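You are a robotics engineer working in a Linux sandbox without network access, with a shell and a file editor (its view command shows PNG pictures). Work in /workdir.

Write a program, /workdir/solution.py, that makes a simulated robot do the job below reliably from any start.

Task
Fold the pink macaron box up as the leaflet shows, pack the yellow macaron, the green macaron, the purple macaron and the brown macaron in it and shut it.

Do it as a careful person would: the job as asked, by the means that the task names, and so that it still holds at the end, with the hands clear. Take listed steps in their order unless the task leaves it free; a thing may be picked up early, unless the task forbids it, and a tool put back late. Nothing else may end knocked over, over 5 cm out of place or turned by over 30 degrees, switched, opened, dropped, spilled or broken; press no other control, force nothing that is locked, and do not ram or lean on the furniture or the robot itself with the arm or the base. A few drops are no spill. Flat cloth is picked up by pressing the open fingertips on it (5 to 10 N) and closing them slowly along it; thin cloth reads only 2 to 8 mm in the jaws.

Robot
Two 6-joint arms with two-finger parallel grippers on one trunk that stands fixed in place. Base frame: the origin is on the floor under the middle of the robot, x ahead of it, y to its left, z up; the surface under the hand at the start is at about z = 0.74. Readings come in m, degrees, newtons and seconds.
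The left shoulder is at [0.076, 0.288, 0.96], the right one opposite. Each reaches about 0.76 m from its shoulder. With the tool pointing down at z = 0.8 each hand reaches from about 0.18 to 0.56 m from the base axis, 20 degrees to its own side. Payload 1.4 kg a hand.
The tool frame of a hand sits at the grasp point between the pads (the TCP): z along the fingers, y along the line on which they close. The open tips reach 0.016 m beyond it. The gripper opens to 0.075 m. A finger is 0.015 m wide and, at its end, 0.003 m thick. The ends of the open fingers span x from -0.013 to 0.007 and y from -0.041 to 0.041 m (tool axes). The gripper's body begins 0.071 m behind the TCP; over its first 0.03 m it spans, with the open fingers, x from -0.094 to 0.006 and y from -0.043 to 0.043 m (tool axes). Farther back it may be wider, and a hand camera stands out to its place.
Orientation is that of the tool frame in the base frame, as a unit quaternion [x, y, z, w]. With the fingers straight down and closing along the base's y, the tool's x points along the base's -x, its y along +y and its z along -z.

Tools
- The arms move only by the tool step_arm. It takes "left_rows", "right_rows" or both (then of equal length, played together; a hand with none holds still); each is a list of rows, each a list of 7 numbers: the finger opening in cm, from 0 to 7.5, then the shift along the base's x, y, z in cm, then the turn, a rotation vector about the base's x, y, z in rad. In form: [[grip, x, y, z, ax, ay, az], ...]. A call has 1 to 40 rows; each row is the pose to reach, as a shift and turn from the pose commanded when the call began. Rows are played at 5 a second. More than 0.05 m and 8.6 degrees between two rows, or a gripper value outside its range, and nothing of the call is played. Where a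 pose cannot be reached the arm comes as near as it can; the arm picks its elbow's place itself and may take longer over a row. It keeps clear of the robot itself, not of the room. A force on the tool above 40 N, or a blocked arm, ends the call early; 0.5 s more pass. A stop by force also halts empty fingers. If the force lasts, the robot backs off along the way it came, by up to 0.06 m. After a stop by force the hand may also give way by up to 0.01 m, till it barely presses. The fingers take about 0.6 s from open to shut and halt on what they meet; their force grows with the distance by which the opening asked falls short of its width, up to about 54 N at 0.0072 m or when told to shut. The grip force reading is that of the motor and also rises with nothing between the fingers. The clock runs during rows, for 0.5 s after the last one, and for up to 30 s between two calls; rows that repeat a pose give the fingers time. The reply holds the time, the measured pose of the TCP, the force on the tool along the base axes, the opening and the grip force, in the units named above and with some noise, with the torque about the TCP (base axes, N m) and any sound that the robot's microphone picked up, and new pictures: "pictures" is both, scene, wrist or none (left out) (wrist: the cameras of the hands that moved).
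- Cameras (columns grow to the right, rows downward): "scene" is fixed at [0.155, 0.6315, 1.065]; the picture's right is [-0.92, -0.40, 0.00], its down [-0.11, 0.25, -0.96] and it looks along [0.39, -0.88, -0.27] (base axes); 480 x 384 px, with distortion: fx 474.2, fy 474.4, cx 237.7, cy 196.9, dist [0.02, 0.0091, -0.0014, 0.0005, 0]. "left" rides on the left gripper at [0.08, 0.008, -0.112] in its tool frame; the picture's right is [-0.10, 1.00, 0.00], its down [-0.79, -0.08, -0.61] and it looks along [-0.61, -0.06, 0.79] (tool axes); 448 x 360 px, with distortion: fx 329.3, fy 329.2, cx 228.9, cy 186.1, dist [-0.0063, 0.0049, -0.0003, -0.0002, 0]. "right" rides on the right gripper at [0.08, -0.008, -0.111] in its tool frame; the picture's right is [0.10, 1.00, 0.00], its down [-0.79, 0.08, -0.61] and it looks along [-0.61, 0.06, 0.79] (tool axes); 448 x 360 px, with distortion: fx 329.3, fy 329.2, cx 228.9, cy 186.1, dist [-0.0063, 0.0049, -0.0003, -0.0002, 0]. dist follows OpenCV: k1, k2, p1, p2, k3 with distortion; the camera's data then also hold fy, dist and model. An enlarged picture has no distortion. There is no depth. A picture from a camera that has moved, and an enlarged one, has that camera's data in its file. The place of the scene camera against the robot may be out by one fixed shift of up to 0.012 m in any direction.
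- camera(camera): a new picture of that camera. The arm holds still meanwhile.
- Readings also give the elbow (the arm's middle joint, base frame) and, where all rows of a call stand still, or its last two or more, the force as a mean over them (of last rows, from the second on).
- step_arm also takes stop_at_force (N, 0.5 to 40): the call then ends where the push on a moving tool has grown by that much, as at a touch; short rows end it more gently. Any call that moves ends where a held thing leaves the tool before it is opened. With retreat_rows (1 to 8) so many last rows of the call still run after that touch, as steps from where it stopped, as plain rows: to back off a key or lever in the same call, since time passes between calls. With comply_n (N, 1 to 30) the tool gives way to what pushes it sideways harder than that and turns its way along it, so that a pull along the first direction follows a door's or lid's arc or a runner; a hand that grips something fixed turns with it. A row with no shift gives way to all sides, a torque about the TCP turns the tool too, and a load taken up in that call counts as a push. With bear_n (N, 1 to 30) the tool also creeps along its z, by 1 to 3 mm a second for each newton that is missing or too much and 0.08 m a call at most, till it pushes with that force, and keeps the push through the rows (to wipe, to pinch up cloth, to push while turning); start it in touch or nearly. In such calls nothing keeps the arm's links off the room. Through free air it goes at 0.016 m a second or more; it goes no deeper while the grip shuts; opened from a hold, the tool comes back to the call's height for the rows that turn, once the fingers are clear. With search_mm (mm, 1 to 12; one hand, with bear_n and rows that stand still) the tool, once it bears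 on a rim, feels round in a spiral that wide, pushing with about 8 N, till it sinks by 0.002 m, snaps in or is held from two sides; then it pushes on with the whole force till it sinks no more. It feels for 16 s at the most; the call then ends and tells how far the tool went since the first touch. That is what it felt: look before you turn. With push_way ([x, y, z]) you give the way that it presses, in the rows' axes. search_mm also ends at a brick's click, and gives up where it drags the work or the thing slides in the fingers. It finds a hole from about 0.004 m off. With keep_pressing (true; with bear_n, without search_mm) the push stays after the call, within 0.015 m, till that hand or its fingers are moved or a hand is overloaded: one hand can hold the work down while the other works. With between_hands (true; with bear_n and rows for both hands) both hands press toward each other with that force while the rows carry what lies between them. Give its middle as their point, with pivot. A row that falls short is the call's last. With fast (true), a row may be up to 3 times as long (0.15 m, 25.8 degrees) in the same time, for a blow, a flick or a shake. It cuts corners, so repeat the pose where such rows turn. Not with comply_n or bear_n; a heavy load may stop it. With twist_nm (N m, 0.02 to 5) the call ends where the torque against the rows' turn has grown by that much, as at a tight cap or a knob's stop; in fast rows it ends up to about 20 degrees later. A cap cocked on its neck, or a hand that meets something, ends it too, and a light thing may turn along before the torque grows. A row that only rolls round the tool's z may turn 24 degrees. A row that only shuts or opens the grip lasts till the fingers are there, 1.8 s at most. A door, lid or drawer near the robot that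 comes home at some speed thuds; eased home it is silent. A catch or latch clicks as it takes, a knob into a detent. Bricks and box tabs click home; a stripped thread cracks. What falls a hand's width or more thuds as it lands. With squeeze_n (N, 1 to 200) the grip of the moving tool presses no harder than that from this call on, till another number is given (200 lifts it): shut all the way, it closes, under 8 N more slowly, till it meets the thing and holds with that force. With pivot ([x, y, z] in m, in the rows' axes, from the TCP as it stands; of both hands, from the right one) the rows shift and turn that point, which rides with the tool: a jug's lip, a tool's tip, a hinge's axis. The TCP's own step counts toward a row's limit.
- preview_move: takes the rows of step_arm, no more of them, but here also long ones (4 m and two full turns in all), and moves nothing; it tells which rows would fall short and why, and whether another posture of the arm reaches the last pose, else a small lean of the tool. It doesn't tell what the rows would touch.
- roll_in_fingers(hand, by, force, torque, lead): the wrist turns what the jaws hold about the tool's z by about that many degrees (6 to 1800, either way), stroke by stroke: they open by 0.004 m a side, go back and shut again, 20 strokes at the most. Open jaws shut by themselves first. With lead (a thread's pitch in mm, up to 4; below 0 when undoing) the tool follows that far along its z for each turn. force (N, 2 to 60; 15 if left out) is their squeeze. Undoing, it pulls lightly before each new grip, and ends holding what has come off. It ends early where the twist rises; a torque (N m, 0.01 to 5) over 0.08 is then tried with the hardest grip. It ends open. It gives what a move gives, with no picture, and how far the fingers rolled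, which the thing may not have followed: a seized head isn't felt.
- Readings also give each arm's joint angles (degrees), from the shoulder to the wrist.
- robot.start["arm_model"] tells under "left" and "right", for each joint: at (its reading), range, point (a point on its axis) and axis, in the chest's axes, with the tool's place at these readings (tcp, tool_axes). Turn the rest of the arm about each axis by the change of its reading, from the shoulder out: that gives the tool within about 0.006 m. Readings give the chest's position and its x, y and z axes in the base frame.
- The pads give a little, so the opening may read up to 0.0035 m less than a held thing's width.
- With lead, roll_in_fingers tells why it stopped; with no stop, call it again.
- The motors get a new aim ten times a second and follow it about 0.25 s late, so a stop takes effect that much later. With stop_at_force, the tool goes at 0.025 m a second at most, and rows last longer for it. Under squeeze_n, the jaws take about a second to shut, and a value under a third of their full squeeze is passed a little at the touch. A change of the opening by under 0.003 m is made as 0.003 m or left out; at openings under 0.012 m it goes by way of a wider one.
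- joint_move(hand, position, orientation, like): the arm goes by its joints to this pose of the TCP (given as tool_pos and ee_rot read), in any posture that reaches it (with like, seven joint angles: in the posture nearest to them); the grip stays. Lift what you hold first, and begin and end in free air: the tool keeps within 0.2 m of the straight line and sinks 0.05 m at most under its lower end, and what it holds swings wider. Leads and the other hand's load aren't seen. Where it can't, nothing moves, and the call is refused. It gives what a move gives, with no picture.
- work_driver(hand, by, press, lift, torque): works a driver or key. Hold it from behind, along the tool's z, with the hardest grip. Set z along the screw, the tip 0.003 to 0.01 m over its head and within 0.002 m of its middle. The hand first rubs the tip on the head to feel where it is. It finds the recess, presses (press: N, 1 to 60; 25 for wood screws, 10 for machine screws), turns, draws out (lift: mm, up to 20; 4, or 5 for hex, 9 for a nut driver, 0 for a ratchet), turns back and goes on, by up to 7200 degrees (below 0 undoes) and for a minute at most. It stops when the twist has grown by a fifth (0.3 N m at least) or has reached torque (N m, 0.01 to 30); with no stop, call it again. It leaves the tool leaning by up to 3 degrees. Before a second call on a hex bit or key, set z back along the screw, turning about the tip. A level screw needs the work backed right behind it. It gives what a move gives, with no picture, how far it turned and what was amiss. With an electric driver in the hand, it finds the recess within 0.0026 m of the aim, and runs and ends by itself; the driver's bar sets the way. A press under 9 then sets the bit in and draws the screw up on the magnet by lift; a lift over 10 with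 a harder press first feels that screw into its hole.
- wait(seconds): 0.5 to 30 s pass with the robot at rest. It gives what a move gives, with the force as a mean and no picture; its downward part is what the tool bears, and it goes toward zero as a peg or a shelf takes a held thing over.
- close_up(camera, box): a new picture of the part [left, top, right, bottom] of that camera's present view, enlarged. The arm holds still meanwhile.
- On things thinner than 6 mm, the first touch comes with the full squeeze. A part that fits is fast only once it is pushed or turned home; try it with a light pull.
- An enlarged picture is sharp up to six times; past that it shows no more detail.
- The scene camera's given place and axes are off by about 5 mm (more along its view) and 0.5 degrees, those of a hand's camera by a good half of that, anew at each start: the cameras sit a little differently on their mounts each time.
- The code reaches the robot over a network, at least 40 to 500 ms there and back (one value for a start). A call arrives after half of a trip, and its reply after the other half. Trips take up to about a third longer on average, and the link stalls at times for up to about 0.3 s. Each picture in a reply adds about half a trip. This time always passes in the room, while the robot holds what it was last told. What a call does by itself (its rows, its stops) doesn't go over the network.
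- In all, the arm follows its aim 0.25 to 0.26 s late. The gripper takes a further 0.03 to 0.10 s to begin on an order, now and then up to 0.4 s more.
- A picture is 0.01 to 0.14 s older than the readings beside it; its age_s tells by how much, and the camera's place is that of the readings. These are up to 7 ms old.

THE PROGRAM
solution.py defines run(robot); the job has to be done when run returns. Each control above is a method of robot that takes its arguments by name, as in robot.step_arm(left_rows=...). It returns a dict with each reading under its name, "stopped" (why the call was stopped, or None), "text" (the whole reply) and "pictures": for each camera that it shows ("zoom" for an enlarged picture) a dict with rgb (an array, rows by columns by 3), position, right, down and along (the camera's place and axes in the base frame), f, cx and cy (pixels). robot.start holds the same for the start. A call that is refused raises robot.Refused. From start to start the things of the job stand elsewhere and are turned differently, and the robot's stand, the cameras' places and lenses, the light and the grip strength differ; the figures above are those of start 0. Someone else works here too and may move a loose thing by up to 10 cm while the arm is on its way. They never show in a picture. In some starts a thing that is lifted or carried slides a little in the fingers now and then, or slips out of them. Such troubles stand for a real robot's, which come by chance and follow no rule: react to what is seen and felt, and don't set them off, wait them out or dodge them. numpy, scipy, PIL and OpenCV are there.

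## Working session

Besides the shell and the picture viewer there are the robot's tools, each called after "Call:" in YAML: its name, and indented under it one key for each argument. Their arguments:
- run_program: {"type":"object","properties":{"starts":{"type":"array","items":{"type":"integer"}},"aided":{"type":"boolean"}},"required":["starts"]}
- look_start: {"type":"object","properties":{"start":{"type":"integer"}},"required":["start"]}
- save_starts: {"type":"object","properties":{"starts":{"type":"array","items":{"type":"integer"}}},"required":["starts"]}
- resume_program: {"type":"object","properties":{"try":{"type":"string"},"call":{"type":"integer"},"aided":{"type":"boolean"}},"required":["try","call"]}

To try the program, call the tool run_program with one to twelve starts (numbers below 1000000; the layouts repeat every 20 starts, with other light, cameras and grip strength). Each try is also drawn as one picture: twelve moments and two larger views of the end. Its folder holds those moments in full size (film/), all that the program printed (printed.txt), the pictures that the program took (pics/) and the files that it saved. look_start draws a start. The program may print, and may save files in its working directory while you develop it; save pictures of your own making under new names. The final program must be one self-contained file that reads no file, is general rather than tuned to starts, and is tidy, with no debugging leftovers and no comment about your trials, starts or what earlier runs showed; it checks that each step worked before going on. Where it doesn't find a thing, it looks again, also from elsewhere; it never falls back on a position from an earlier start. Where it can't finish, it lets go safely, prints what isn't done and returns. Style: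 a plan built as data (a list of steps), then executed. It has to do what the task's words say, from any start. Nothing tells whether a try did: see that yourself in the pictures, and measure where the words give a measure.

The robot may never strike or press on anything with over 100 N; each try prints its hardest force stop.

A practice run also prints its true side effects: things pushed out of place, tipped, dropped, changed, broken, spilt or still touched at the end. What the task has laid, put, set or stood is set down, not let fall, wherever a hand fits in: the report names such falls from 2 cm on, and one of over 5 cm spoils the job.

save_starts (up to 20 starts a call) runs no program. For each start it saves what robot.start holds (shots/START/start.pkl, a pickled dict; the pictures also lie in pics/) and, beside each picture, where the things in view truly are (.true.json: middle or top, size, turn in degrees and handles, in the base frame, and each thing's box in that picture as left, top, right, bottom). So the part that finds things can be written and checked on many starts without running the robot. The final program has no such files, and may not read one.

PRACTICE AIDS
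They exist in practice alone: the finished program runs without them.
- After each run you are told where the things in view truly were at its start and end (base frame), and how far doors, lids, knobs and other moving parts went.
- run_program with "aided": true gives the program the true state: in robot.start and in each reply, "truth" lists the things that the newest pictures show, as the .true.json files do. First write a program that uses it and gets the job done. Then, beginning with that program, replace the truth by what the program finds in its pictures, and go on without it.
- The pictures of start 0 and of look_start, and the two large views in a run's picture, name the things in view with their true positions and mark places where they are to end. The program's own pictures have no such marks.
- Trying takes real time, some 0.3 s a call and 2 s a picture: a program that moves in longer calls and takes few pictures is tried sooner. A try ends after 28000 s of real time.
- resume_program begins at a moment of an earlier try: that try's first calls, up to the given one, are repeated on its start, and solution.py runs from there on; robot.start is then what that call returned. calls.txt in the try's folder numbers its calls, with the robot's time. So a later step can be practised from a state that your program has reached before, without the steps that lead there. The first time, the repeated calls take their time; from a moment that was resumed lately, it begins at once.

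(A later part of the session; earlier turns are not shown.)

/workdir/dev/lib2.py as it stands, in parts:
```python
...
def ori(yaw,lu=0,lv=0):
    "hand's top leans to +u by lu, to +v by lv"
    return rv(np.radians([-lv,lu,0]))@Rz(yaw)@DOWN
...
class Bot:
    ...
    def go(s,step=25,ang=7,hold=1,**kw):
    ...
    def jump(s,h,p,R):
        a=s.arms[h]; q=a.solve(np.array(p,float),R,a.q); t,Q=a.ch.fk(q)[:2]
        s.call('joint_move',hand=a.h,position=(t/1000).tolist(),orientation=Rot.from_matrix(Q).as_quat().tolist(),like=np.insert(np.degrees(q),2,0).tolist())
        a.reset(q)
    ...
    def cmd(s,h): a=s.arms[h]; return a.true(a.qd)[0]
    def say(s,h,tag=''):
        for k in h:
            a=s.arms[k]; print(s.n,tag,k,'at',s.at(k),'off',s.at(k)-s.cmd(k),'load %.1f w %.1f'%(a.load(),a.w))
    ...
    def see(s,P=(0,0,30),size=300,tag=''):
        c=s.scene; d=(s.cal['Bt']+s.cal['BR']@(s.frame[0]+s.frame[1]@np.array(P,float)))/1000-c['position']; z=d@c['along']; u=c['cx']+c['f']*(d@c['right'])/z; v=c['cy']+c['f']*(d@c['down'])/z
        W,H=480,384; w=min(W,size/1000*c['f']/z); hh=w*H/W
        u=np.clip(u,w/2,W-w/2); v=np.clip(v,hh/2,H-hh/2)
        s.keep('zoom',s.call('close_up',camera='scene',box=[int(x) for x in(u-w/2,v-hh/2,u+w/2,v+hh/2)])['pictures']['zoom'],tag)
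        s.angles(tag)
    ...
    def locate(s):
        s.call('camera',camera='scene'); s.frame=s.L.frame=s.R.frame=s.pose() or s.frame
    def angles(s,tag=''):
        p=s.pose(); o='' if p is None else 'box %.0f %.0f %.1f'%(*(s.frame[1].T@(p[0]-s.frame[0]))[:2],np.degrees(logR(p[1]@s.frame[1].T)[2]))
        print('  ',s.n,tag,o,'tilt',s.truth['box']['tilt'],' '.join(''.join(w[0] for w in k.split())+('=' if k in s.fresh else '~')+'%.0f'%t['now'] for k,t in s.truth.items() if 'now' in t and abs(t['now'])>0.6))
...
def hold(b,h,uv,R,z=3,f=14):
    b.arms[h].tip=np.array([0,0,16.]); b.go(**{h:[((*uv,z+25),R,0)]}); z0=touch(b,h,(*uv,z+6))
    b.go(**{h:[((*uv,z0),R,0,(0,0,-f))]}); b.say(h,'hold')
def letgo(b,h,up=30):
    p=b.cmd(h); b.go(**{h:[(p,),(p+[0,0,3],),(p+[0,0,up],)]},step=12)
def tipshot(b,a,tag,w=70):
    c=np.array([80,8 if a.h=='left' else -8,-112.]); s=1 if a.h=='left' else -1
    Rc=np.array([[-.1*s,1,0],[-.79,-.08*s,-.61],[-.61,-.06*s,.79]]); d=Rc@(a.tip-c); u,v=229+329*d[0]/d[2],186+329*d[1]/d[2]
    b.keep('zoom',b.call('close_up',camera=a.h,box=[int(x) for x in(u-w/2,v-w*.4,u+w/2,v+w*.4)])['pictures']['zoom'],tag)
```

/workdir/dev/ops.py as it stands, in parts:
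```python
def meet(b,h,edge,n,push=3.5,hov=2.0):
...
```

```bash
cd /workdir; ls dev runs; cat dev/lib2.py; cat dev/ops.py; cat dev/e9.py; cat dev/mk
```

```text
dev:
cal2.py
clr.py
clr2.py
clr3.py
dry.py
e1.py
e2.py
e3.py
e4.py
e5.py
e6.py
e7.py
e8.py
e9.py
idf.py
idk.py
kin0.py
lib0.py
lib1.py
lib2.py
mk
ops.py
sheet.py
vis0.py

runs:
002_start2
003_start2
004_start2
005_start2
006_start2
007_start2
008_start2
009_start2
010_start2
011_start2
012_start2
013_start2
014_start2
015_start2
016_start2
017_start2
018_start2
019_start2
020_start2
import numpy as np, cv2, pickle
from scipy.spatial.transform import Rotation as Rot
np.set_printoptions(precision=1,suppress=True,linewidth=170)
DOWN=np.diag([-1.,1.,-1.]); J=[0,1,3,4,5,6]
def rv(v):
    t=np.sqrt(v[0]**2+v[1]**2+v[2]**2)
    if t<1e-12: return np.eye(3)
    K=np.array([[0,-v[2],v[1]],[v[2],0,-v[0]],[-v[1],v[0],0]])/t; return np.eye(3)+np.sin(t)*K+(1-np.cos(t))*K@K
def Rx(d): return rv([np.radians(d),0,0])
def Ry(d): return rv([0,np.radians(d),0])
def Rz(d): return rv([0,0,np.radians(d)])
def logR(R): return cv2.Rodrigues(R)[0].ravel() if np.trace(R)<2.9999 else np.array([R[2,1]-R[1,2],R[0,2]-R[2,0],R[1,0]-R[0,1]])/2
def ori(yaw,lu=0,lv=0):
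    "hand's top leans to +u by lu, to +v by lv"
    return rv(np.radians([-lv,lu,0]))@Rz(yaw)@DOWN
def cross(a,b): return np.stack([a[...,1]*b[...,2]-a[...,2]*b[...,1],a[...,2]*b[...,0]-a[...,0]*b[...,2],a[...,0]*b[...,1]-a[...,1]*b[...,0]],-1)
class Chain:
    def __init__(s,m,chest=(0,0,0.96)):
        s.at=np.radians(np.array(m['at'])[J]); s.pt=(np.array(m['point'])[J]+chest)*1000; s.ax=np.array(m['axis'])[J]; s.ax/=np.linalg.norm(s.ax,axis=1)[:,None]
        s.tcp=(np.array(m['tcp'])+chest)*1000; u,_,v=np.linalg.svd(np.array(m['tool_axes']).T); s.R=u@v
        s.lim=np.radians(np.array(m['range'])[J])
    def fk(s,q):
        R=np.eye(3);t=np.zeros(3);P=[];A=[]
        for p,a,d in zip(s.pt,s.ax,q-s.at):
            P.append(R@p+t);A.append(R@a); E=rv(a*d); t=t+R@(p-E@p); R=R@E
        return R@s.tcp+t,R@s.R,np.array(P),np.array(A)
    def ik(s,p,R,q):
        q=np.array(q,float)
        for _ in range(40):
            t,Q,P,A=s.fk(q); e=np.r_[p-t,logR(R@Q.T)*150]
            if abs(e).max()<1e-2: break
            Jm=np.vstack([cross(A,t-P).T,A.T*150]); d=np.linalg.solve(Jm.T@Jm+np.eye(6),Jm.T@e); q+=d*min(1,0.4/abs(d).max())
        return q
    def grav(s,q):
        t,R,P,A=s.fk(q)
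        C=np.array([P[0],(P[1]+P[2])/2,(P[2]+P[3])/2,(P[3]+P[4])/2,P[5],P[5]+R[:,2]*30]); m=np.array([0,1.47,.98,.47,.4,.65])
        M=np.cumsum(m[::-1])[::-1]; S=np.cumsum((m[:,None]*C)[::-1],0)[::-1]-M[:,None]*P
        return (cross(S,np.array([0,0,-9.81e-3]))*A).sum(1)
G0=np.array([0,8,4.7,0,0,0])

SERVO=1/np.array([350,350,300,25,22,12.]); PLAY=np.radians([.08,.28,.16,.46,.43,.55])
class Arm:
    def __init__(s,name,start,cal):
        s.h=name; s.ch=Chain(cal['model'][name]); s.__dict__.update(cal[name]); s.read(start)
        s.g=start[name+'_grip_width']*1000; s.tip=np.array([0,0,16.]); s.reset(s.q); s.frame=(np.zeros(3),np.eye(3))
    def reset(s,q): s.qd=s.qc=q; s.sgn=np.zeros(6); s.f=np.zeros(3)
    def read(s,r):
        s.p=np.array(r[s.h+'_tool_pos'])*1000; s.R=Rot.from_quat(r[s.h+'_ee_rot']).as_matrix(); s.F=np.array(r.get(s.h+'_mean force',r[s.h+'_force'])); s.M=np.array(r[s.h+'_moment'])
        s.q=s.ch.ik(s.p,s.R,np.radians(np.array(r[s.h+'_joint angles'])[J])); s.w=r[s.h+'_grip_width']*1000
    def dq(s,q): return s.off+s.sag*(s.ch.grav(q)-G0)
    def base(s): return s.Bt+s.BR@s.frame[0],s.BR@s.frame[1]
    def true(s,q,tip=None):
        Bt,BR=s.base(); t,R,_,_=s.ch.fk(q+s.dq(q)); R=BR.T@R
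        return BR.T@(t-Bt)+R@(s.tip if tip is None else tip),R
    def solve(s,p,R,q):
        Bt,BR=s.base(); qt=s.ch.ik(Bt+BR@(p-R@s.tip),BR@R,q+s.off)
        return qt-s.dq(qt-s.off)
    def give(s,q,f):
        t,R,P,A=s.ch.fk(q); return (SERVO+abs(s.sag))*(cross(A,t+R@s.tip-P)@(s.base()[1]@f))/1000
    def load(s):
        t,R,P,A=s.ch.fk(s.q); return -(cross(A[1],t-P[1])@s.F/1000+A[1]@s.M)
class Short(Exception): pass
class Bot:
    def __init__(s,robot,cal):
        s.robot=robot; s.r=robot.start; s.log=[]; s.n=0; s.truth={}; s.note(s.r); s.scene=cal['scene']; s.cal=cal
        s.L=Arm('left',s.r,cal); s.R=Arm('right',s.r,cal); s.arms={'L':s.L,'R':s.R}; s.frame=(np.zeros(3),np.eye(3))
    def note(s,r):
        s.fresh={}
        for t in r.get('truth') or []: k=t['name'].replace('pink macaron box','').strip() or 'box'; s.truth[k]=s.fresh[k]=t
    def call(s,name,**kw):
        r=getattr(s.robot,name)(**kw); s.n+=1
        if 'left_tool_pos' in r:
            s.r=r; s.L.read(r); s.R.read(r)
        s.note(r)
        ex=[l for l in r['text'].split('\n') if l and not l.startswith(('t:','left_','right_','chest','left joints','right joints','stops so far'))]
        if ex and name not in('camera','close_up'): print('   !',s.n,' | '.join(ex)[:260])
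        return r
    def plan(s,a,pts,step,ang):
        lim=None;out=[];q=a.qd;(p,R),g,f,sg=a.true(q),a.g,a.f,a.sgn
        for w in pts:
            w=list(w)+[None]*3
            P=p if w[0] is None else np.array(w[0],float); Q=R if w[1] is None else w[1]; G=g if w[2] is None else w[2]; F=np.zeros(3) if w[3] is None else np.array(w[3],float); d=logR(Q@R.T)
            n=max(1,int(np.ceil(max(np.linalg.norm(P-p)/step,np.degrees(np.linalg.norm(d))/ang,np.linalg.norm(F-f)/4)-1e-2)))
            for i in range(1,n+1):
                k=i/n; qn=a.solve(p+(P-p)*k,rv(d*k)@R,q); sg=np.clip(sg+(qn-q)/np.radians(.04),-1,1); q=qn; fk=f+(F-f)*k
                out.append(dict(qd=q,sgn=sg,f=fk,g=g+(G-g)*k,qc=q+PLAY*sg+a.give(q,fk)))
                if (q<a.ch.lim[:,0]).any() or (q>a.ch.lim[:,1]).any(): lim=q
            p,R,g,f=P,Q,G,F
        if lim is not None: print('LIMIT',a.h,np.degrees(lim))
        return out
    def go(s,step=25,ang=7,hold=1,**kw):
        paths={s.arms[h]:s.plan(s.arms[h],kw.pop(h),step,ang) for h in 'LR' if h in kw}
        n=max(len(v) for v in paths.values())+hold
        for v in paths.values(): v+=[v[-1]]*(n-len(v))
        for i in range(0,n,40):
            args={}
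            for a,v in paths.items():
                cp,cR=a.ch.fk(a.qc)[:2]; T=[a.ch.fk(x['qc'])[:2] for x in v[i:i+40]]
                args[a.h+'_rows']=[[float(np.clip(x['g'],0,75))/10,*((p-cp)/10).tolist(),*logR(R@cR.T).tolist()] for (p,R),x in zip(T,v[i:i+40])]
            r=s.call('step_arm',**args,**kw)
            for a,v in paths.items():
                a.__dict__.update(v[i:i+40][-1])
                if r['stopped'] or 'short' in r['text']: a.reset(a.q)
            if 'short' in r['text']: raise Short
            if r['stopped']: break
        return r
    def jump(s,h,p,R):
        a=s.arms[h]; q=a.solve(np.array(p,float),R,a.q); t,Q=a.ch.fk(q)[:2]
        s.call('joint_move',hand=a.h,position=(t/1000).tolist(),orientation=Rot.from_matrix(Q).as_quat().tolist(),like=np.insert(np.degrees(q),2,0).tolist())
        a.reset(q)
    def at(s,h): a=s.arms[h]; return a.true(a.q)[0]
    def cmd(s,h): a=s.arms[h]; return a.true(a.qd)[0]
    def say(s,h,tag=''):
        for k in h:
            a=s.arms[k]; print(s.n,tag,k,'at',s.at(k),'off',s.at(k)-s.cmd(k),'load %.1f w %.1f'%(a.load(),a.w))
    def keep(s,cam,pic,tag):
        s.log.append(dict(tag=tag,n=s.n,cam=cam,pic=pic,q={a.h:a.q for a in s.arms.values()},read={k:v for k,v in s.r.items() if k not in('pictures','text')},truth=dict(s.truth))); return pic
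    def snap(s,cam,tag=''): return s.keep(cam,s.call('camera',camera=cam)['pictures'][cam],tag)
    def see(s,P=(0,0,30),size=300,tag=''):
        c=s.scene; d=(s.cal['Bt']+s.cal['BR']@(s.frame[0]+s.frame[1]@np.array(P,float)))/1000-c['position']; z=d@c['along']; u=c['cx']+c['f']*(d@c['right'])/z; v=c['cy']+c['f']*(d@c['down'])/z
        W,H=480,384; w=min(W,size/1000*c['f']/z); hh=w*H/W
        u=np.clip(u,w/2,W-w/2); v=np.clip(v,hh/2,H-hh/2)
        s.keep('zoom',s.call('close_up',camera='scene',box=[int(x) for x in(u-w/2,v-hh/2,u+w/2,v+hh/2)])['pictures']['zoom'],tag)
        s.angles(tag)
    def pose(s):
        M={'box':(0,0),'back wall':(0,-76.5),'front wall':(0,76.5),'left side':(71.5,0),'right side':(-71.5,0)}
        k=[n for n in M if n in s.fresh]
        if len(k)<3: return None
        X=np.array([M[n] for n in k],float); Y=np.array([(s.cal['BR'].T@(np.array(s.fresh[n].get('pivot',s.fresh[n]['centre']))*1000-s.cal['Bt']))[:2] for n in k])
        x,y=X-X.mean(0),Y-Y.mean(0); R=Rz(np.degrees(np.arctan2((x[:,0]*y[:,1]-x[:,1]*y[:,0]).sum(),(x*y).sum())))
        return np.r_[Y.mean(0)-R[:2,:2]@X.mean(0),0],R
    def locate(s):
        s.call('camera',camera='scene'); s.frame=s.L.frame=s.R.frame=s.pose() or s.frame
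    def angles(s,tag=''):
        p=s.pose(); o='' if p is None else 'box %.0f %.0f %.1f'%(*(s.frame[1].T@(p[0]-s.frame[0]))[:2],np.degrees(logR(p[1]@s.frame[1].T)[2]))
        print('  ',s.n,tag,o,'tilt',s.truth['box']['tilt'],' '.join(''.join(w[0] for w in k.split())+('=' if k in s.fresh else '~')+'%.0f'%t['now'] for k,t in s.truth.items() if 'now' in t and abs(t['now'])>0.6))
    def save(s): pickle.dump(s.log,open('log.pkl','wb'))
def run(robot):
    b=Bot(robot,CAL)
    try: main(b)
    except Short: print('SHORT'); b.say('LR'); b.see()
    finally: b.save()
def touch(b,h,start,step=1.2):
    p=np.array(start,float); a=b.arms[h]; b.go(**{h:[(p+[0,0,2],)]},step=6); b.go(**{h:[(p,)]},step=1); zs=[b.at(h)[2]]; T=[a.load()]
    for i in range(10):
        p=p-[0,0,step]; b.go(**{h:[(p,)]},step=1,hold=2); zs.append(b.at(h)[2]); T.append(a.load())
        if T[-1]>1.5: break
    print('touch',h,np.array(zs),np.array(T),'cmd',p[2].round(1)); return zs[-1]
def hold(b,h,uv,R,z=3,f=14):
    b.arms[h].tip=np.array([0,0,16.]); b.go(**{h:[((*uv,z+25),R,0)]}); z0=touch(b,h,(*uv,z+6))
    b.go(**{h:[((*uv,z0),R,0,(0,0,-f))]}); b.say(h,'hold')
def letgo(b,h,up=30):
    p=b.cmd(h); b.go(**{h:[(p,),(p+[0,0,3],),(p+[0,0,up],)]},step=12)
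def tipshot(b,a,tag,w=70):
    c=np.array([80,8 if a.h=='left' else -8,-112.]); s=1 if a.h=='left' else -1
    Rc=np.array([[-.1*s,1,0],[-.79,-.08*s,-.61],[-.61,-.06*s,.79]]); d=Rc@(a.tip-c); u,v=229+329*d[0]/d[2],186+329*d[1]/d[2]
    b.keep('zoom',b.call('close_up',camera=a.h,box=[int(x) for x in(u-w/2,v-w*.4,u+w/2,v+w*.4)])['pictures']['zoom'],tag)
def meet(b,h,edge,n,push=3.5,hov=2.0):
    edge=np.array([*edge,0.]); n=np.array([*n,0.]); a=b.arms[h]
    z0=touch(b,h,edge-5*n+[0,0,7]); zc=z0+hov; log=[]
    for d,f in((-5,0),(-2,0),(1,0),(1,push*.5),(1,push)):
        for k in range(3):
            b.go(**{h:[(edge+d*n+[0,0,zc],None,None,f*n)]},step=1.5); e=b.at(h)[2]-z0-hov; log.append('%.1f/%.1f'%((b.at(h)-edge)@n,e+hov)); zc-=.6*e
            if abs(e)<.7: break
    print('meet',' '.join(log))
    b.go(**{h:[(edge+n+[0,0,zc-3],None,None,push*n)]},step=1,hold=2); b.say(h,'seated')
    return z0,zc
def main(b):
    s=1;V=30
    b.jump('L',(60,120,150),ori(-90)); b.jump('R',(0,-130,150),ori(0))
    hold(b,'R',(-12,-18),ori(0,0,-35),f=26); b.locate(); H=b.cmd('R'); a=b.L
    def ang(): tipshot(b,a,'',40); return b.truth['left side']['now']
    for lean,side,push in((7,30,14),(7,30,18)):
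        O=ori(-90,s*lean,side); a.tip=np.array([7,s*37.5,16]); b.locate(); print('==',lean,side,push)
        b.go(L=[((s*126,V+20,60),O,75),((s*126,V,25),)])
        z0,zc=meet(b,'L',(s*119.5,V),(-s,0),3)
        def arc(t,r=47,f=push): t=np.radians(t); return ((s*(71.5+r*np.cos(t)),V,z0+r*np.sin(t)),O,75,(-s*f*np.cos(t),0,-f*np.sin(t)+min(4,t*15)))
        b.go(L=[arc(0)],R=[(H,None,None,(s*6,0,-26))])
        for t in(8,12,16,20,24,28,32,38):
            b.go(L=[arc(t)],step=3); x=ang(); b.say('L',x)
            if x<1 and t>10: break
        b.angles()
        b.go(L=[arc(t,47,0),((s*135,V,25),)],R=[(H,None,None,(0,0,-26))],step=8); r=ang(); print('rest',r)
        if r>4: break
    if r>4:
        O=ori(-90,10,30); b.go(L=[((s*130,V,7),O,40)],step=8); a.tip=np.array([7,20,16])
        b.go(L=[((s*130,V,7),O,40)],step=8)
        for u,z in((116,12),(108,18),(98,24),(88,29),(75,34),(60,32),(48,26),(42,19),(40,13)):
            b.go(L=[((s*u,V,z),)],step=3); b.see((70,V,20),200); b.say('L')
        b.go(L=[((s*60,V,45),),((s*110,V,60),)],step=6); b.see(tag='rel')
#!/bin/bash
cd /workdir/dev; cat cal2.py lib2.py "$@" > ../solution.py; OMP_NUM_THREADS=1 python3 dry.py 2>&1 | tail -${N:-12}
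```

```bash
cd /workdir/dev; cat cal2.py; cat dry.py; cat sheet.py; cat clr2.py
```

```text
from numpy import array
CAL={'model': {'left': {'at': [40.97, 10.77, 0.0, 86.16, 82.57, 90.38, 40.3], 'range': [[-148.0, 173.0], [-88.0, 118.0], [0.0, 0.0], [2.0, 175.0], [-88.0, 88.0], [2.0, 178.0], [-118.0, 118.0]], 'point': [[0.06, 0.3, -0.0409], [0.0751, 0.2869, 0.0], [0.0751, 0.2869, 0.0], [0.1123, 0.2545, 0.2593], [0.3014, 0.0903, 0.2893], [0.3318, 0.064, 0.2157], [0.3023, 0.0899, 0.18]], 'axis': [[0.0, 0.0, -1.0], [0.6557, 0.755, 0.0], [0.0, 0.0, 0.0], [0.6557, 0.755, 0.0], [0.6557, 0.755, 0.0], [0.755, -0.6557, 0.0086], [-0.0109, 0.0006, 0.9999]], 'slides': [False, False, False, False, False, False, False], 'tcp': [0.2598, 0.0903, 0.0486], 'tool_axes': [[-0.9999, 0.0116, -0.0109], [0.0116, 0.9999, -0.0005], [0.0109, -0.0006, -0.9999]]}, 'right': {'at': [30.39, 14.85, 0.0, 94.17, 71.33, 89.7, 29.82], 'range': [[-148.0, 173.0], [-88.0, 118.0], [0.0, 0.0], [2.0, 175.0], [-88.0, 88.0], [2.0, 178.0], [-118.0, 118.0]], 'point': [[0.06, -0.3, -0.0409], [0.0772, -0.2899, 0.0], [0.0772, -0.2899, 0.0], [0.1356, -0.2556, 0.2552], [0.3523, -0.1286, 0.2321], [0.386, -0.1088, 0.1578], [0.3516, -0.1288, 0.1228]], 'axis': [[0.0, 0.0, 1.0], [-0.5059, 0.8626, 0.0], [0.0, 0.0, 0.0], [-0.5059, 0.8626, 0.0], [-0.5059, 0.8626, 0.0], [-0.8626, -0.5059, 0.006], [-0.0078, 0.0015, -1.0]], 'slides': [False, False, False, False, False, False, False], 'tcp': [0.3066, -0.129, -0.0079], 'tool_axes': [[-0.9999, -0.01, 0.0078], [-0.01, 1.0, 0.0016], [-0.0078, 0.0015, -1.0]]}}, 'Bt': array([332.,  -8., 740.]), 'BR': array([[ 0.992966, -0.118404,  0.      ],
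       [ 0.118404,  0.992966,  0.      ],
       [ 0.      ,  0.      ,  1.      ]]), 'scene': {'position': array([0.1275, 0.6295, 1.1574]), 'right': array([-0.897 , -0.4421,  0.    ]), 'down': array([-0.1809,  0.3671, -0.9124]), 'along': array([ 0.4033, -0.8184, -0.4092]), 'f': 471.5, 'cx': 237.7, 'cy': 196.9, 'fy': 471.7, 'dist': array([ 0.02  ,  0.0091, -0.0014,  0.0005,  0.    ]), 'model': 'radial', 'age_s': 0.05}, 'left': {'off': array([ 0.00192 ,  0.013963,  0.000873, -0.001047,  0.02234 , -0.032638]), 'sag': array([0.      , 0.000349, 0.      , 0.010996, 0.027053, 0.      ]), 'Bt': array([328.883947,  -1.971374, 732.938903]), 'BR': array([[ 0.992876, -0.118389,  0.013439],
       [ 0.118409,  0.992965, -0.000698],
       [-0.013261,  0.002284,  0.999909]])}, 'right': {'off': array([-0.011345, -0.01309 ,  0.020769, -0.118508, -0.035954,  0.07278 ]), 'sag': array([ 0.      ,  0.001571, -0.000698,  0.008378,  0.020595,  0.      ]), 'Bt': array([351.519174,  -1.100681, 738.913033]), 'BR': array([[ 0.99268 , -0.118817,  0.021642],
       [ 0.118999,  0.992867, -0.007324],
       [-0.020618,  0.009846,  0.999739]])}}
"kinematic dry run of ../solution.py: joint limits and clearances"
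import sys,pickle,numpy as np,importlib.util,os,io,contextlib
from scipy.spatial import cKDTree
from scipy.spatial.transform import Rotation as Rot
sys.path.insert(0,'/workdir/dev'); from clr2 import hand
import lib1; from lib1 import Chain,rv,J
from cal2 import CAL
st=pickle.load(open('/workdir/shots/2/start.pkl','rb'))
import json,glob
T=[t for f in sorted(glob.glob('/workdir/shots/2/pics/*.true.json')) for t in json.load(open(f))['things']]
class Fake:
    class Refused(Exception): pass
    def __init__(s):
        s.start=dict(st,truth=T); s.ch={h:Chain(st['arm_model'][h]) for h in('left','right')}; s.q={}; s.g={}; s.n=0
        for h,c in s.ch.items(): s.q[h]=c.ik(np.array(st[h+'_tool_pos'])*1000,Rot.from_quat(st[h+'_ee_rot']).as_matrix(),c.at); s.g[h]=75
    def reply(s):
        r=dict(text='',stopped=None,pictures={k:st['pictures']['scene'] for k in('scene','zoom','left','right')},truth=T)
        for h,c in s.ch.items():
            t,R=c.fk(s.q[h])[:2]; r.update({h+'_tool_pos':t/1000,h+'_ee_rot':Rot.from_matrix(R).as_quat(),h+'_force':[0,0,0],h+'_moment':[0,0,0],h+'_joint angles':np.insert(np.degrees(s.q[h]),2,0),h+'_grip_width':s.g[h]/1000,h+'_grasp_force':0})
        return r
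    def check(s):
        C={};Lk={};o=dict()
        for h,c in s.ch.items():
            k=CAL[h]; q=s.q[h]; t,R,P,A=c.fk(q); pts=hand(s.g[h],1 if h=='left' else -1); X=np.vstack(list(pts.values()))
            W=X@R.T+t; o['plat']=min(o.get('plat',999),np.hypot(np.maximum(W[:,0]-146,0),np.maximum(W[:,2]-844,0)).min()-20)
            l=[P[2],P[3],t+R@[-42.5,0,-167],t+R@[-42.5,0,-131]]; Lk[h]=np.vstack([a+(b-a)*np.linspace(0,1,12)[:,None] for a,b in zip(l,l[1:])])
            t,R=c.fk(q+k['off']+k['sag']*(c.grav(q)-lib1.G0))[:2]; C[h]=((X@R.T+t)-k['Bt'])@k['BR']
            o['low']=min(o.get('low',999),C[h][len(pts['finger']):,2].min()-15)
            o['lim']=min(o.get('lim',999),np.degrees(np.minimum(q-c.lim[:,0],c.lim[:,1]-q)).min()); o['elbow']=min(o.get('elbow',999),160-np.degrees(q[2]))
        o['hands']=cKDTree(C['left']).query(C['right'])[0].min()-8; o['links']=np.linalg.norm(Lk['left'][:,None]-Lk['right'],axis=2).min()-142
        return o
    def step_arm(s,**kw):
        s.n+=1; T0={h:c.fk(s.q[h])[:2] for h,c in s.ch.items()}; n=max(len(kw.get(h+'_rows',[])) for h in s.ch); w={}
        for i in range(n):
            for h,c in s.ch.items():
                if h+'_rows' in kw:
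                    r=np.array(kw[h+'_rows'][i]); s.q[h]=c.ik(T0[h][0]+r[1:4]*10,rv(r[4:])@T0[h][1],s.q[h]); s.g[h]=r[0]*10
            if i%2==0 or i==n-1:
                for k,v in s.check().items(): w[k]=min(w.get(k,999),v)
        w={k:int(v) for k,v in w.items() if v<5}
        if w: print('call',s.n,w,file=sys.stderr)
        return s.reply()
    def joint_move(s,hand,position,orientation,like): s.n+=1; s.q[hand]=np.radians(np.array(like)[J]); return s.reply()
    def __getattr__(s,k):
        def f(**kw): s.n+=1; return s.reply()
        return f
sp=importlib.util.spec_from_file_location('sol','/workdir/solution.py'); m=importlib.util.module_from_spec(sp); sp.loader.exec_module(m)
os.chdir('/tmp'); f=Fake()
with contextlib.redirect_stdout(io.StringIO()) as o: m.run(f)
print('calls',f.n); print('\n'.join(l for l in o.getvalue().split('\n') if 'LIMIT' in l))
import sys,pickle,glob,cv2,numpy as np
d=sorted(glob.glob('/workdir/runs/*'))[-1] if len(sys.argv)<2 or sys.argv[1]=='-' else glob.glob(f'/workdir/runs/{sys.argv[1]}*')[0]
L=pickle.load(open(d+'/log.pkl','rb'))
if len(sys.argv)>2 and sys.argv[2]!='-': L=eval(sys.argv[2])
n=int(sys.argv[3]) if len(sys.argv)>3 else 4; W=int(sys.argv[4]) if len(sys.argv)>4 else 384
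z=[]
for l in L:
    im=cv2.resize(l['pic']['rgb'],(W,W*4//5),interpolation=cv2.INTER_AREA)[...,::-1].copy(); im=(255*(im/255)**0.8).astype('u1'); cv2.putText(im,f"{l['n']} {l['tag']}",(4,16),0,.55,(255,255,0),2); z.append(im)
while len(z)%n: z.append(z[0]*0)
cv2.imwrite('/tmp/g.png',np.vstack([np.hstack(z[i:i+n]) for i in range(0,len(z),n)])); print(d,len(L))
from clr import *
from scipy.optimize import least_squares
from scipy.spatial import cKDTree
def boxpts(lo,hi,st=8):
    g=np.stack(np.meshgrid(*[np.linspace(a,b,max(2,int((b-a)/st)+1)) for a,b in zip(lo,hi)],indexing='ij'),-1).reshape(-1,3)
    return g[((g==lo)|(g==hi)).any(1)]
def hand(g,side=1):
    parts={}
    f=[]
    for z in np.linspace(16,-71,14):
        th=3+(min(16-z,70))/70*19; x0=max(-94,-7.5-(16-z)*1.0)
        for x in np.linspace(x0,7,max(2,int((7-x0)/8))):
            for s in(1,-1): f+=[[x,s*(g/2+th),z],[x,s*g/2,z]]
    parts['finger']=np.array(f); parts['body']=boxpts([-94,-43,-101],[6,43,-71])
    parts['wrist']=np.array([[-42.5+30*np.cos(t),30*np.sin(t),z] for t in np.arange(0,6.28,.4) for z in np.arange(-105,-200,-10)])
    parts['cam']=boxpts([-14,-14,-14],[14,14,14],7)+[80,8*side,-112]
    parts['stalk']=np.array([[x,0,-125] for x in range(-10,70,8)])
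    return parts
def world(h,q,g):
    t,R,P,A=CH[h].fk(q); p={k:v@R.T+t for k,v in hand(g,1 if h=='left' else -1).items()}
    return p,P
if __name__=='__main__':
  B=bounds()
  for k,q,qr,gl,gr in B:
    if k=='other': continue
    p,P=world('left',q,gl)
    o=[]
    for n,X in p.items():
        d=np.hypot(np.maximum(X[:,0]-145,0),np.maximum(X[:,2]-845,0)); i=d.argmin(); o.append((d[i],n,X[i].round()))
    o.sort(key=lambda x:x[0]); print('%.0f %s %s | %.0f %s'%(*o[0],*o[1][:2]))
  res=[]
  for k,q,qr,gl,gr in B:
    if k!='other': continue
    p,P=world('left',q,gl); r,Pr=world('right',qr,gr); o=[]
    for n,X in p.items():
        T=cKDTree(X)
        for m,Y in r.items(): o.append((T.query(Y)[0].min(),n,m))
    res.append(min(o))
  import collections
  D=collections.defaultdict(list)
  for d,n,m in res: D[tuple(sorted((n,m)))].append(int(d))
  for k,v in D.items(): print(k,sorted(v))
```

View /workdir/start0/pics/000_scene.png

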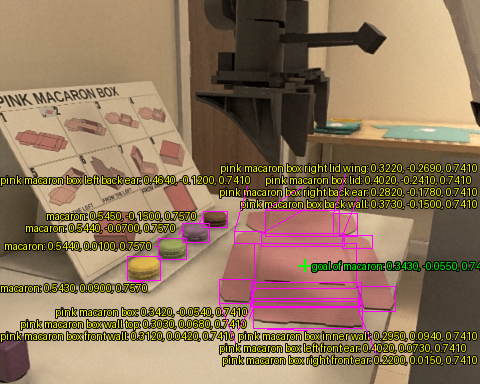

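```bash
cd /workdir/dev; cat > e10.py <<'E'
def side(b,s,V=33,push=14,ends=(150,160,168)):
    a=b.L; H=b.cmd('R'); name='left side' if s>0 else 'right side'
    def ang(): tipshot(b,a,'',120); return b.truth[name]['now']
    O=ori(-90,s*7,30); a.tip=np.array([7,s*37.5,16]); b.locate()
    b.go(L=[((s*126,V+20,90),O,75),((s*126,V,25),)])
    z0,zc=meet(b,'L',(s*119.5,V),(-s,0),3)
    def arc(t,r=47,f=push): t=np.radians(t); return ((s*(71.5+r*np.cos(t)),V,z0+r*np.sin(t)),O,75,(-s*f*np.cos(t),0,-f*np.sin(t)+min(4,t*15)))
    b.go(L=[arc(0)],R=[(H,None,None,(s*6,0,-26))])
    b.go(L=[arc(t) for t in(8,16,24,32,38)],step=3); b.say('L',ang())
    b.go(L=[arc(45,45,9)],step=3); b.say('L',ang())
    def tip(t,r=36,f=0,g=75):
        t=np.radians(t); return ((s*(71.5+r*np.cos(t)+1.5*np.sin(t)),V,z0+1.5+r*np.sin(t)-1.5*np.cos(t)),O,g,(-s*f*np.sin(t),0,f*np.cos(t)))
    for t,r in((55,38),(75,36),(95,36),(115,36),(135,36)):
        b.go(L=[tip(t,r,3)],R=[(H,None,None,(0,0,-26))],step=3); b.say('L',(t,ang()))
    b.see((s*50,V,20),300)
    for t in ends:
        b.go(L=[tip(t,36,3)],step=3); b.say('L',(t,ang())); b.angles()
    b.see((s*50,V,20),300)
    b.go(L=[tip(t,40,0) for t in(150,130,110,90)]+[((s*80,V,75),)],step=8); b.see(tag='rel')
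def main(b):
    b.jump('L',(60,120,150),ori(-90)); b.jump('R',(0,-130,150),ori(0))
    hold(b,'R',(-12,-22),ori(0,0,-28),f=26)
    side(b,1)
    side(b,-1)
    letgo(b,'R',80); b.see(tag='end')
E
./mk ops.py e10.py
```

```text
call 81 {'plat': -1}
call 82 {'plat': -1}
call 83 {'plat': -1}
call 84 {'plat': -1}
call 85 {'plat': -1}
call 86 {'plat': -1}
call 87 {'plat': 0}
call 88 {'plat': 2}
call 89 {'plat': 2}
call 90 {'plat': 2}
calls 126
```

Call:
run_program:
  starts: [2]
  aided: true

```text
start 2: the program ran to its end; ended at 70 s after 54 calls; force stops 0; side effects: mac box is still touched; picture: runs/021_start2/film.png
truly, at the start (base frame, m): pink macaron box middle [0.332, -0.008, 0.741], turned -173.0 degrees; macaron middle [0.535, 0.101, 0.757], turned 91.0 degrees; pink macaron box inside top [0.332, -0.009, 0.743], turned -173.0 degrees; macaron middle [0.537, 0.021, 0.757], turned 131.0 degrees; macaron middle [0.538, -0.059, 0.757], turned 171.0 degrees; macaron middle [0.54, -0.139, 0.757], turned -149.0 degrees; pink macaron box back wall middle [0.343, -0.108, 0.741], turned to -0.0 degrees (shut 90.0, open 0.0); pink macaron box right back ear middle [0.249, -0.118, 0.741], turned to 0.0 degrees (shut 90.0, open 0.0); pink macaron box lid middle [0.355, -0.203, 0.741], turned to 0.0 degrees (shut 90.0, open 0.0); pink macaron box right lid wing middle [0.27, -0.216, 0.741], turned to 0.0 degrees (shut 90.0, open 0.0); pink macaron box right side middle [0.237, -0.019, 0.741], turned to -0.0 degrees (shut 90.0, open 0.0); pink macaron box left back ear middle [0.438, -0.096, 0.741], turned to 0.0 degrees (shut 90.0, open 0.0); pink macaron box left lid wing middle [0.44, -0.196, 0.741], turned to 0.0 degrees (shut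 90.0, open 0.0); pink macaron box right front ear middle [0.225, 0.083, 0.741], turned to -0.0 degrees (shut 90.0, open 0.0); pink macaron box left side middle [0.427, 0.003, 0.741], turned to -0.0 degrees (shut 90.0, open 0.0); pink macaron box front wall middle [0.32, 0.092, 0.741], turned to -0.0 degrees (shut 90.0, open 0.0)
truly, at the end (base frame, m): pink macaron box middle [0.331, -0.006, 0.741], turned -173.0 degrees; macaron middle [0.535, 0.101, 0.757], turned 91.0 degrees; pink macaron box inside top [0.331, -0.007, 0.743], turned -173.0 degrees; macaron middle [0.537, 0.021, 0.757], turned 131.0 degrees; macaron middle [0.538, -0.059, 0.757], turned 171.0 degrees; macaron middle [0.54, -0.139, 0.757], turned -149.0 degrees; pink macaron box back wall middle [0.343, -0.106, 0.741], turned to 0.1 degrees (shut 90.0, open 0.0); pink macaron box right side middle [0.236, -0.018, 0.742], turned to 0.1 degrees (shut 90.0, open 0.0); pink macaron box right front ear middle [0.224, 0.084, 0.742], turned to -0.0 degrees (shut 90.0, open 0.0); pink macaron box right back ear middle [0.248, -0.117, 0.742], turned to 0.1 degrees (shut 90.0, open 0.0); pink macaron box left side middle [0.425, 0.006, 0.746], turned to 9.8 degrees (shut 90.0, open 0.0); pink macaron box left back ear middle [0.438, -0.094, 0.746], turned to 0.1 degrees (shut 90.0, open 0.0); pink macaron box front wall middle [0.319, 0.094, 0.742], turned to -0.0 degrees (shut 90.0, open 0.0); pink macaron box wall top middle [0.315, 0.121, 0.742], turned to -0.0 degrees (shut 90.0, open 0.0); pink macaron box inner wall middle [0.312, 0.148, 0.742], turned to -0.0 degrees (shut 90.0, open 0.0); pink macaron box left front ear middle [0.413, 0.108, 0.746], turned to -0.0 degrees (shut 90.0, open 0.0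)
truly, parts that move: pink macaron box back wall turns from 90 (shut) to 0 (open) degrees: -0 at the start, -0 to 0.1 on the way, 0.1 at the end; pink macaron box right back ear turns from 90 (shut) to 0 (open) degrees: 0 at the start, 0 to 0.1 on the way, 0.1 at the end; pink macaron box lid turns from 90 (shut) to 0 (open) degrees: 0 at the start, -0.1 to 0 on the way, -0.1 at the end; pink macaron box right lid wing turns from 90 (shut) to 0 (open) degrees: 0 at the start, 0 to 0 on the way, 0 at the end; pink macaron box right side turns from 90 (shut) to 0 (open) degrees: -0 at the start, -0 to 0.1 on the way, 0.1 at the end; pink macaron box left back ear turns from 90 (shut) to 0 (open) degrees: 0 at the start, 0 to 0.1 on the way, 0.1 at the end; pink macaron box left lid wing turns from 90 (shut) to 0 (open) degrees: 0 at the start, 0 to 0 on the way, 0 at the end; pink macaron box right front ear turns from 90 (shut) to 0 (open) degrees: -0 at the start, -0 to -0 on the way, -0 at the end
touch R [7.8 6.5 4.6 4.4 3.5 3.1 2.8] [0.7 0.7 0.2 0.5 1.1 1.3 2.2] cmd 1.8
12 hold R at [-15.  -24.2  -2. ] off [-3.  -2.1 -4.8] load 9.5 w 0.0
touch L [5.5 5.1 3.6 2.3 1.6] [0.8 0.7 0.7 0.9 1.6] cmd 2.2
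meet -6.1/1.3 -4.3/1.3 1.3/1.9 1.6/1.7 2.3/1.8
26 seated L at [116.8  34.7   1.5] off [-1.7  1.6 -0.3] load 2.2 w 75.0
29 30.0 L at [106.   35.9  25.7] off [-2.5  2.9 -4.8] load 1.6 w 75.0
31 9.8 L at [81.4 40.4 26.7] off [-21.9   7.3  -6.8] load 0.2 w 75.0
33 (55, 9.8) L at [85.7 32.6 32.7] off [-8.8 -0.4 -0.7] load -0.2 w 75.0
35 (75, 9.8) L at [72.4 34.4 35.7] off [-9.8  1.4 -1.8] load 0.1 w 75.0
37 (95, 9.8) L at [57.  35.6 36.9] off [-12.9   2.6  -2.3] load -0.1 w 75.0
39 (115, 9.8) L at [45.4 36.9 32.7] off [-12.2   3.9  -3.7] load -0.3 w 75.0
41 (135, 9.8) L at [36.2 37.4 25.2] off [-10.9   4.4  -4.5] load 0.1 w 75.0
   42  box -1 1 0.6 tilt 0 ls=10
44 (150, 9.8) L at [32.1 38.1 18.2] off [-9.   5.1 -4.2] load 0.7 w 75.0
   44  box -1 1 0.6 tilt 0 ls=10
46 (160, 9.8) L at [31.1 38.7 12.6] off [-7.   5.7 -4.3] load 0.6 w 75.0
   46  box -1 1 0.6 tilt 0 ls=10
48 (168, 9.8) L at [30.2 38.3  8.6] off [-6.4  5.3 -3.5] load 0.7 w 75.0
   48  box -1 1 0.6 tilt 0 ls=10
   49  box -1 1 0.6 tilt 0 ls=10
   51 rel box -1 1 0.6 tilt 0 ls=10
   ! 53 left hand out of reach, approached as far as the arm can: row 8 (row 8: the arm would meet the robot's body; short by 0.02 m and 0.0 degrees)
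SHORT
53  L at [-127.6   47.2   64.5] off [0. 0. 0.] load 0.8 w 75.0
53  R at [-15.6 -24.5  -2.9] off [-4.  -1.5 -5.6] load 9.6 w 0.0
   54  box 0 0 0.0 tilt 0 ls=10
```

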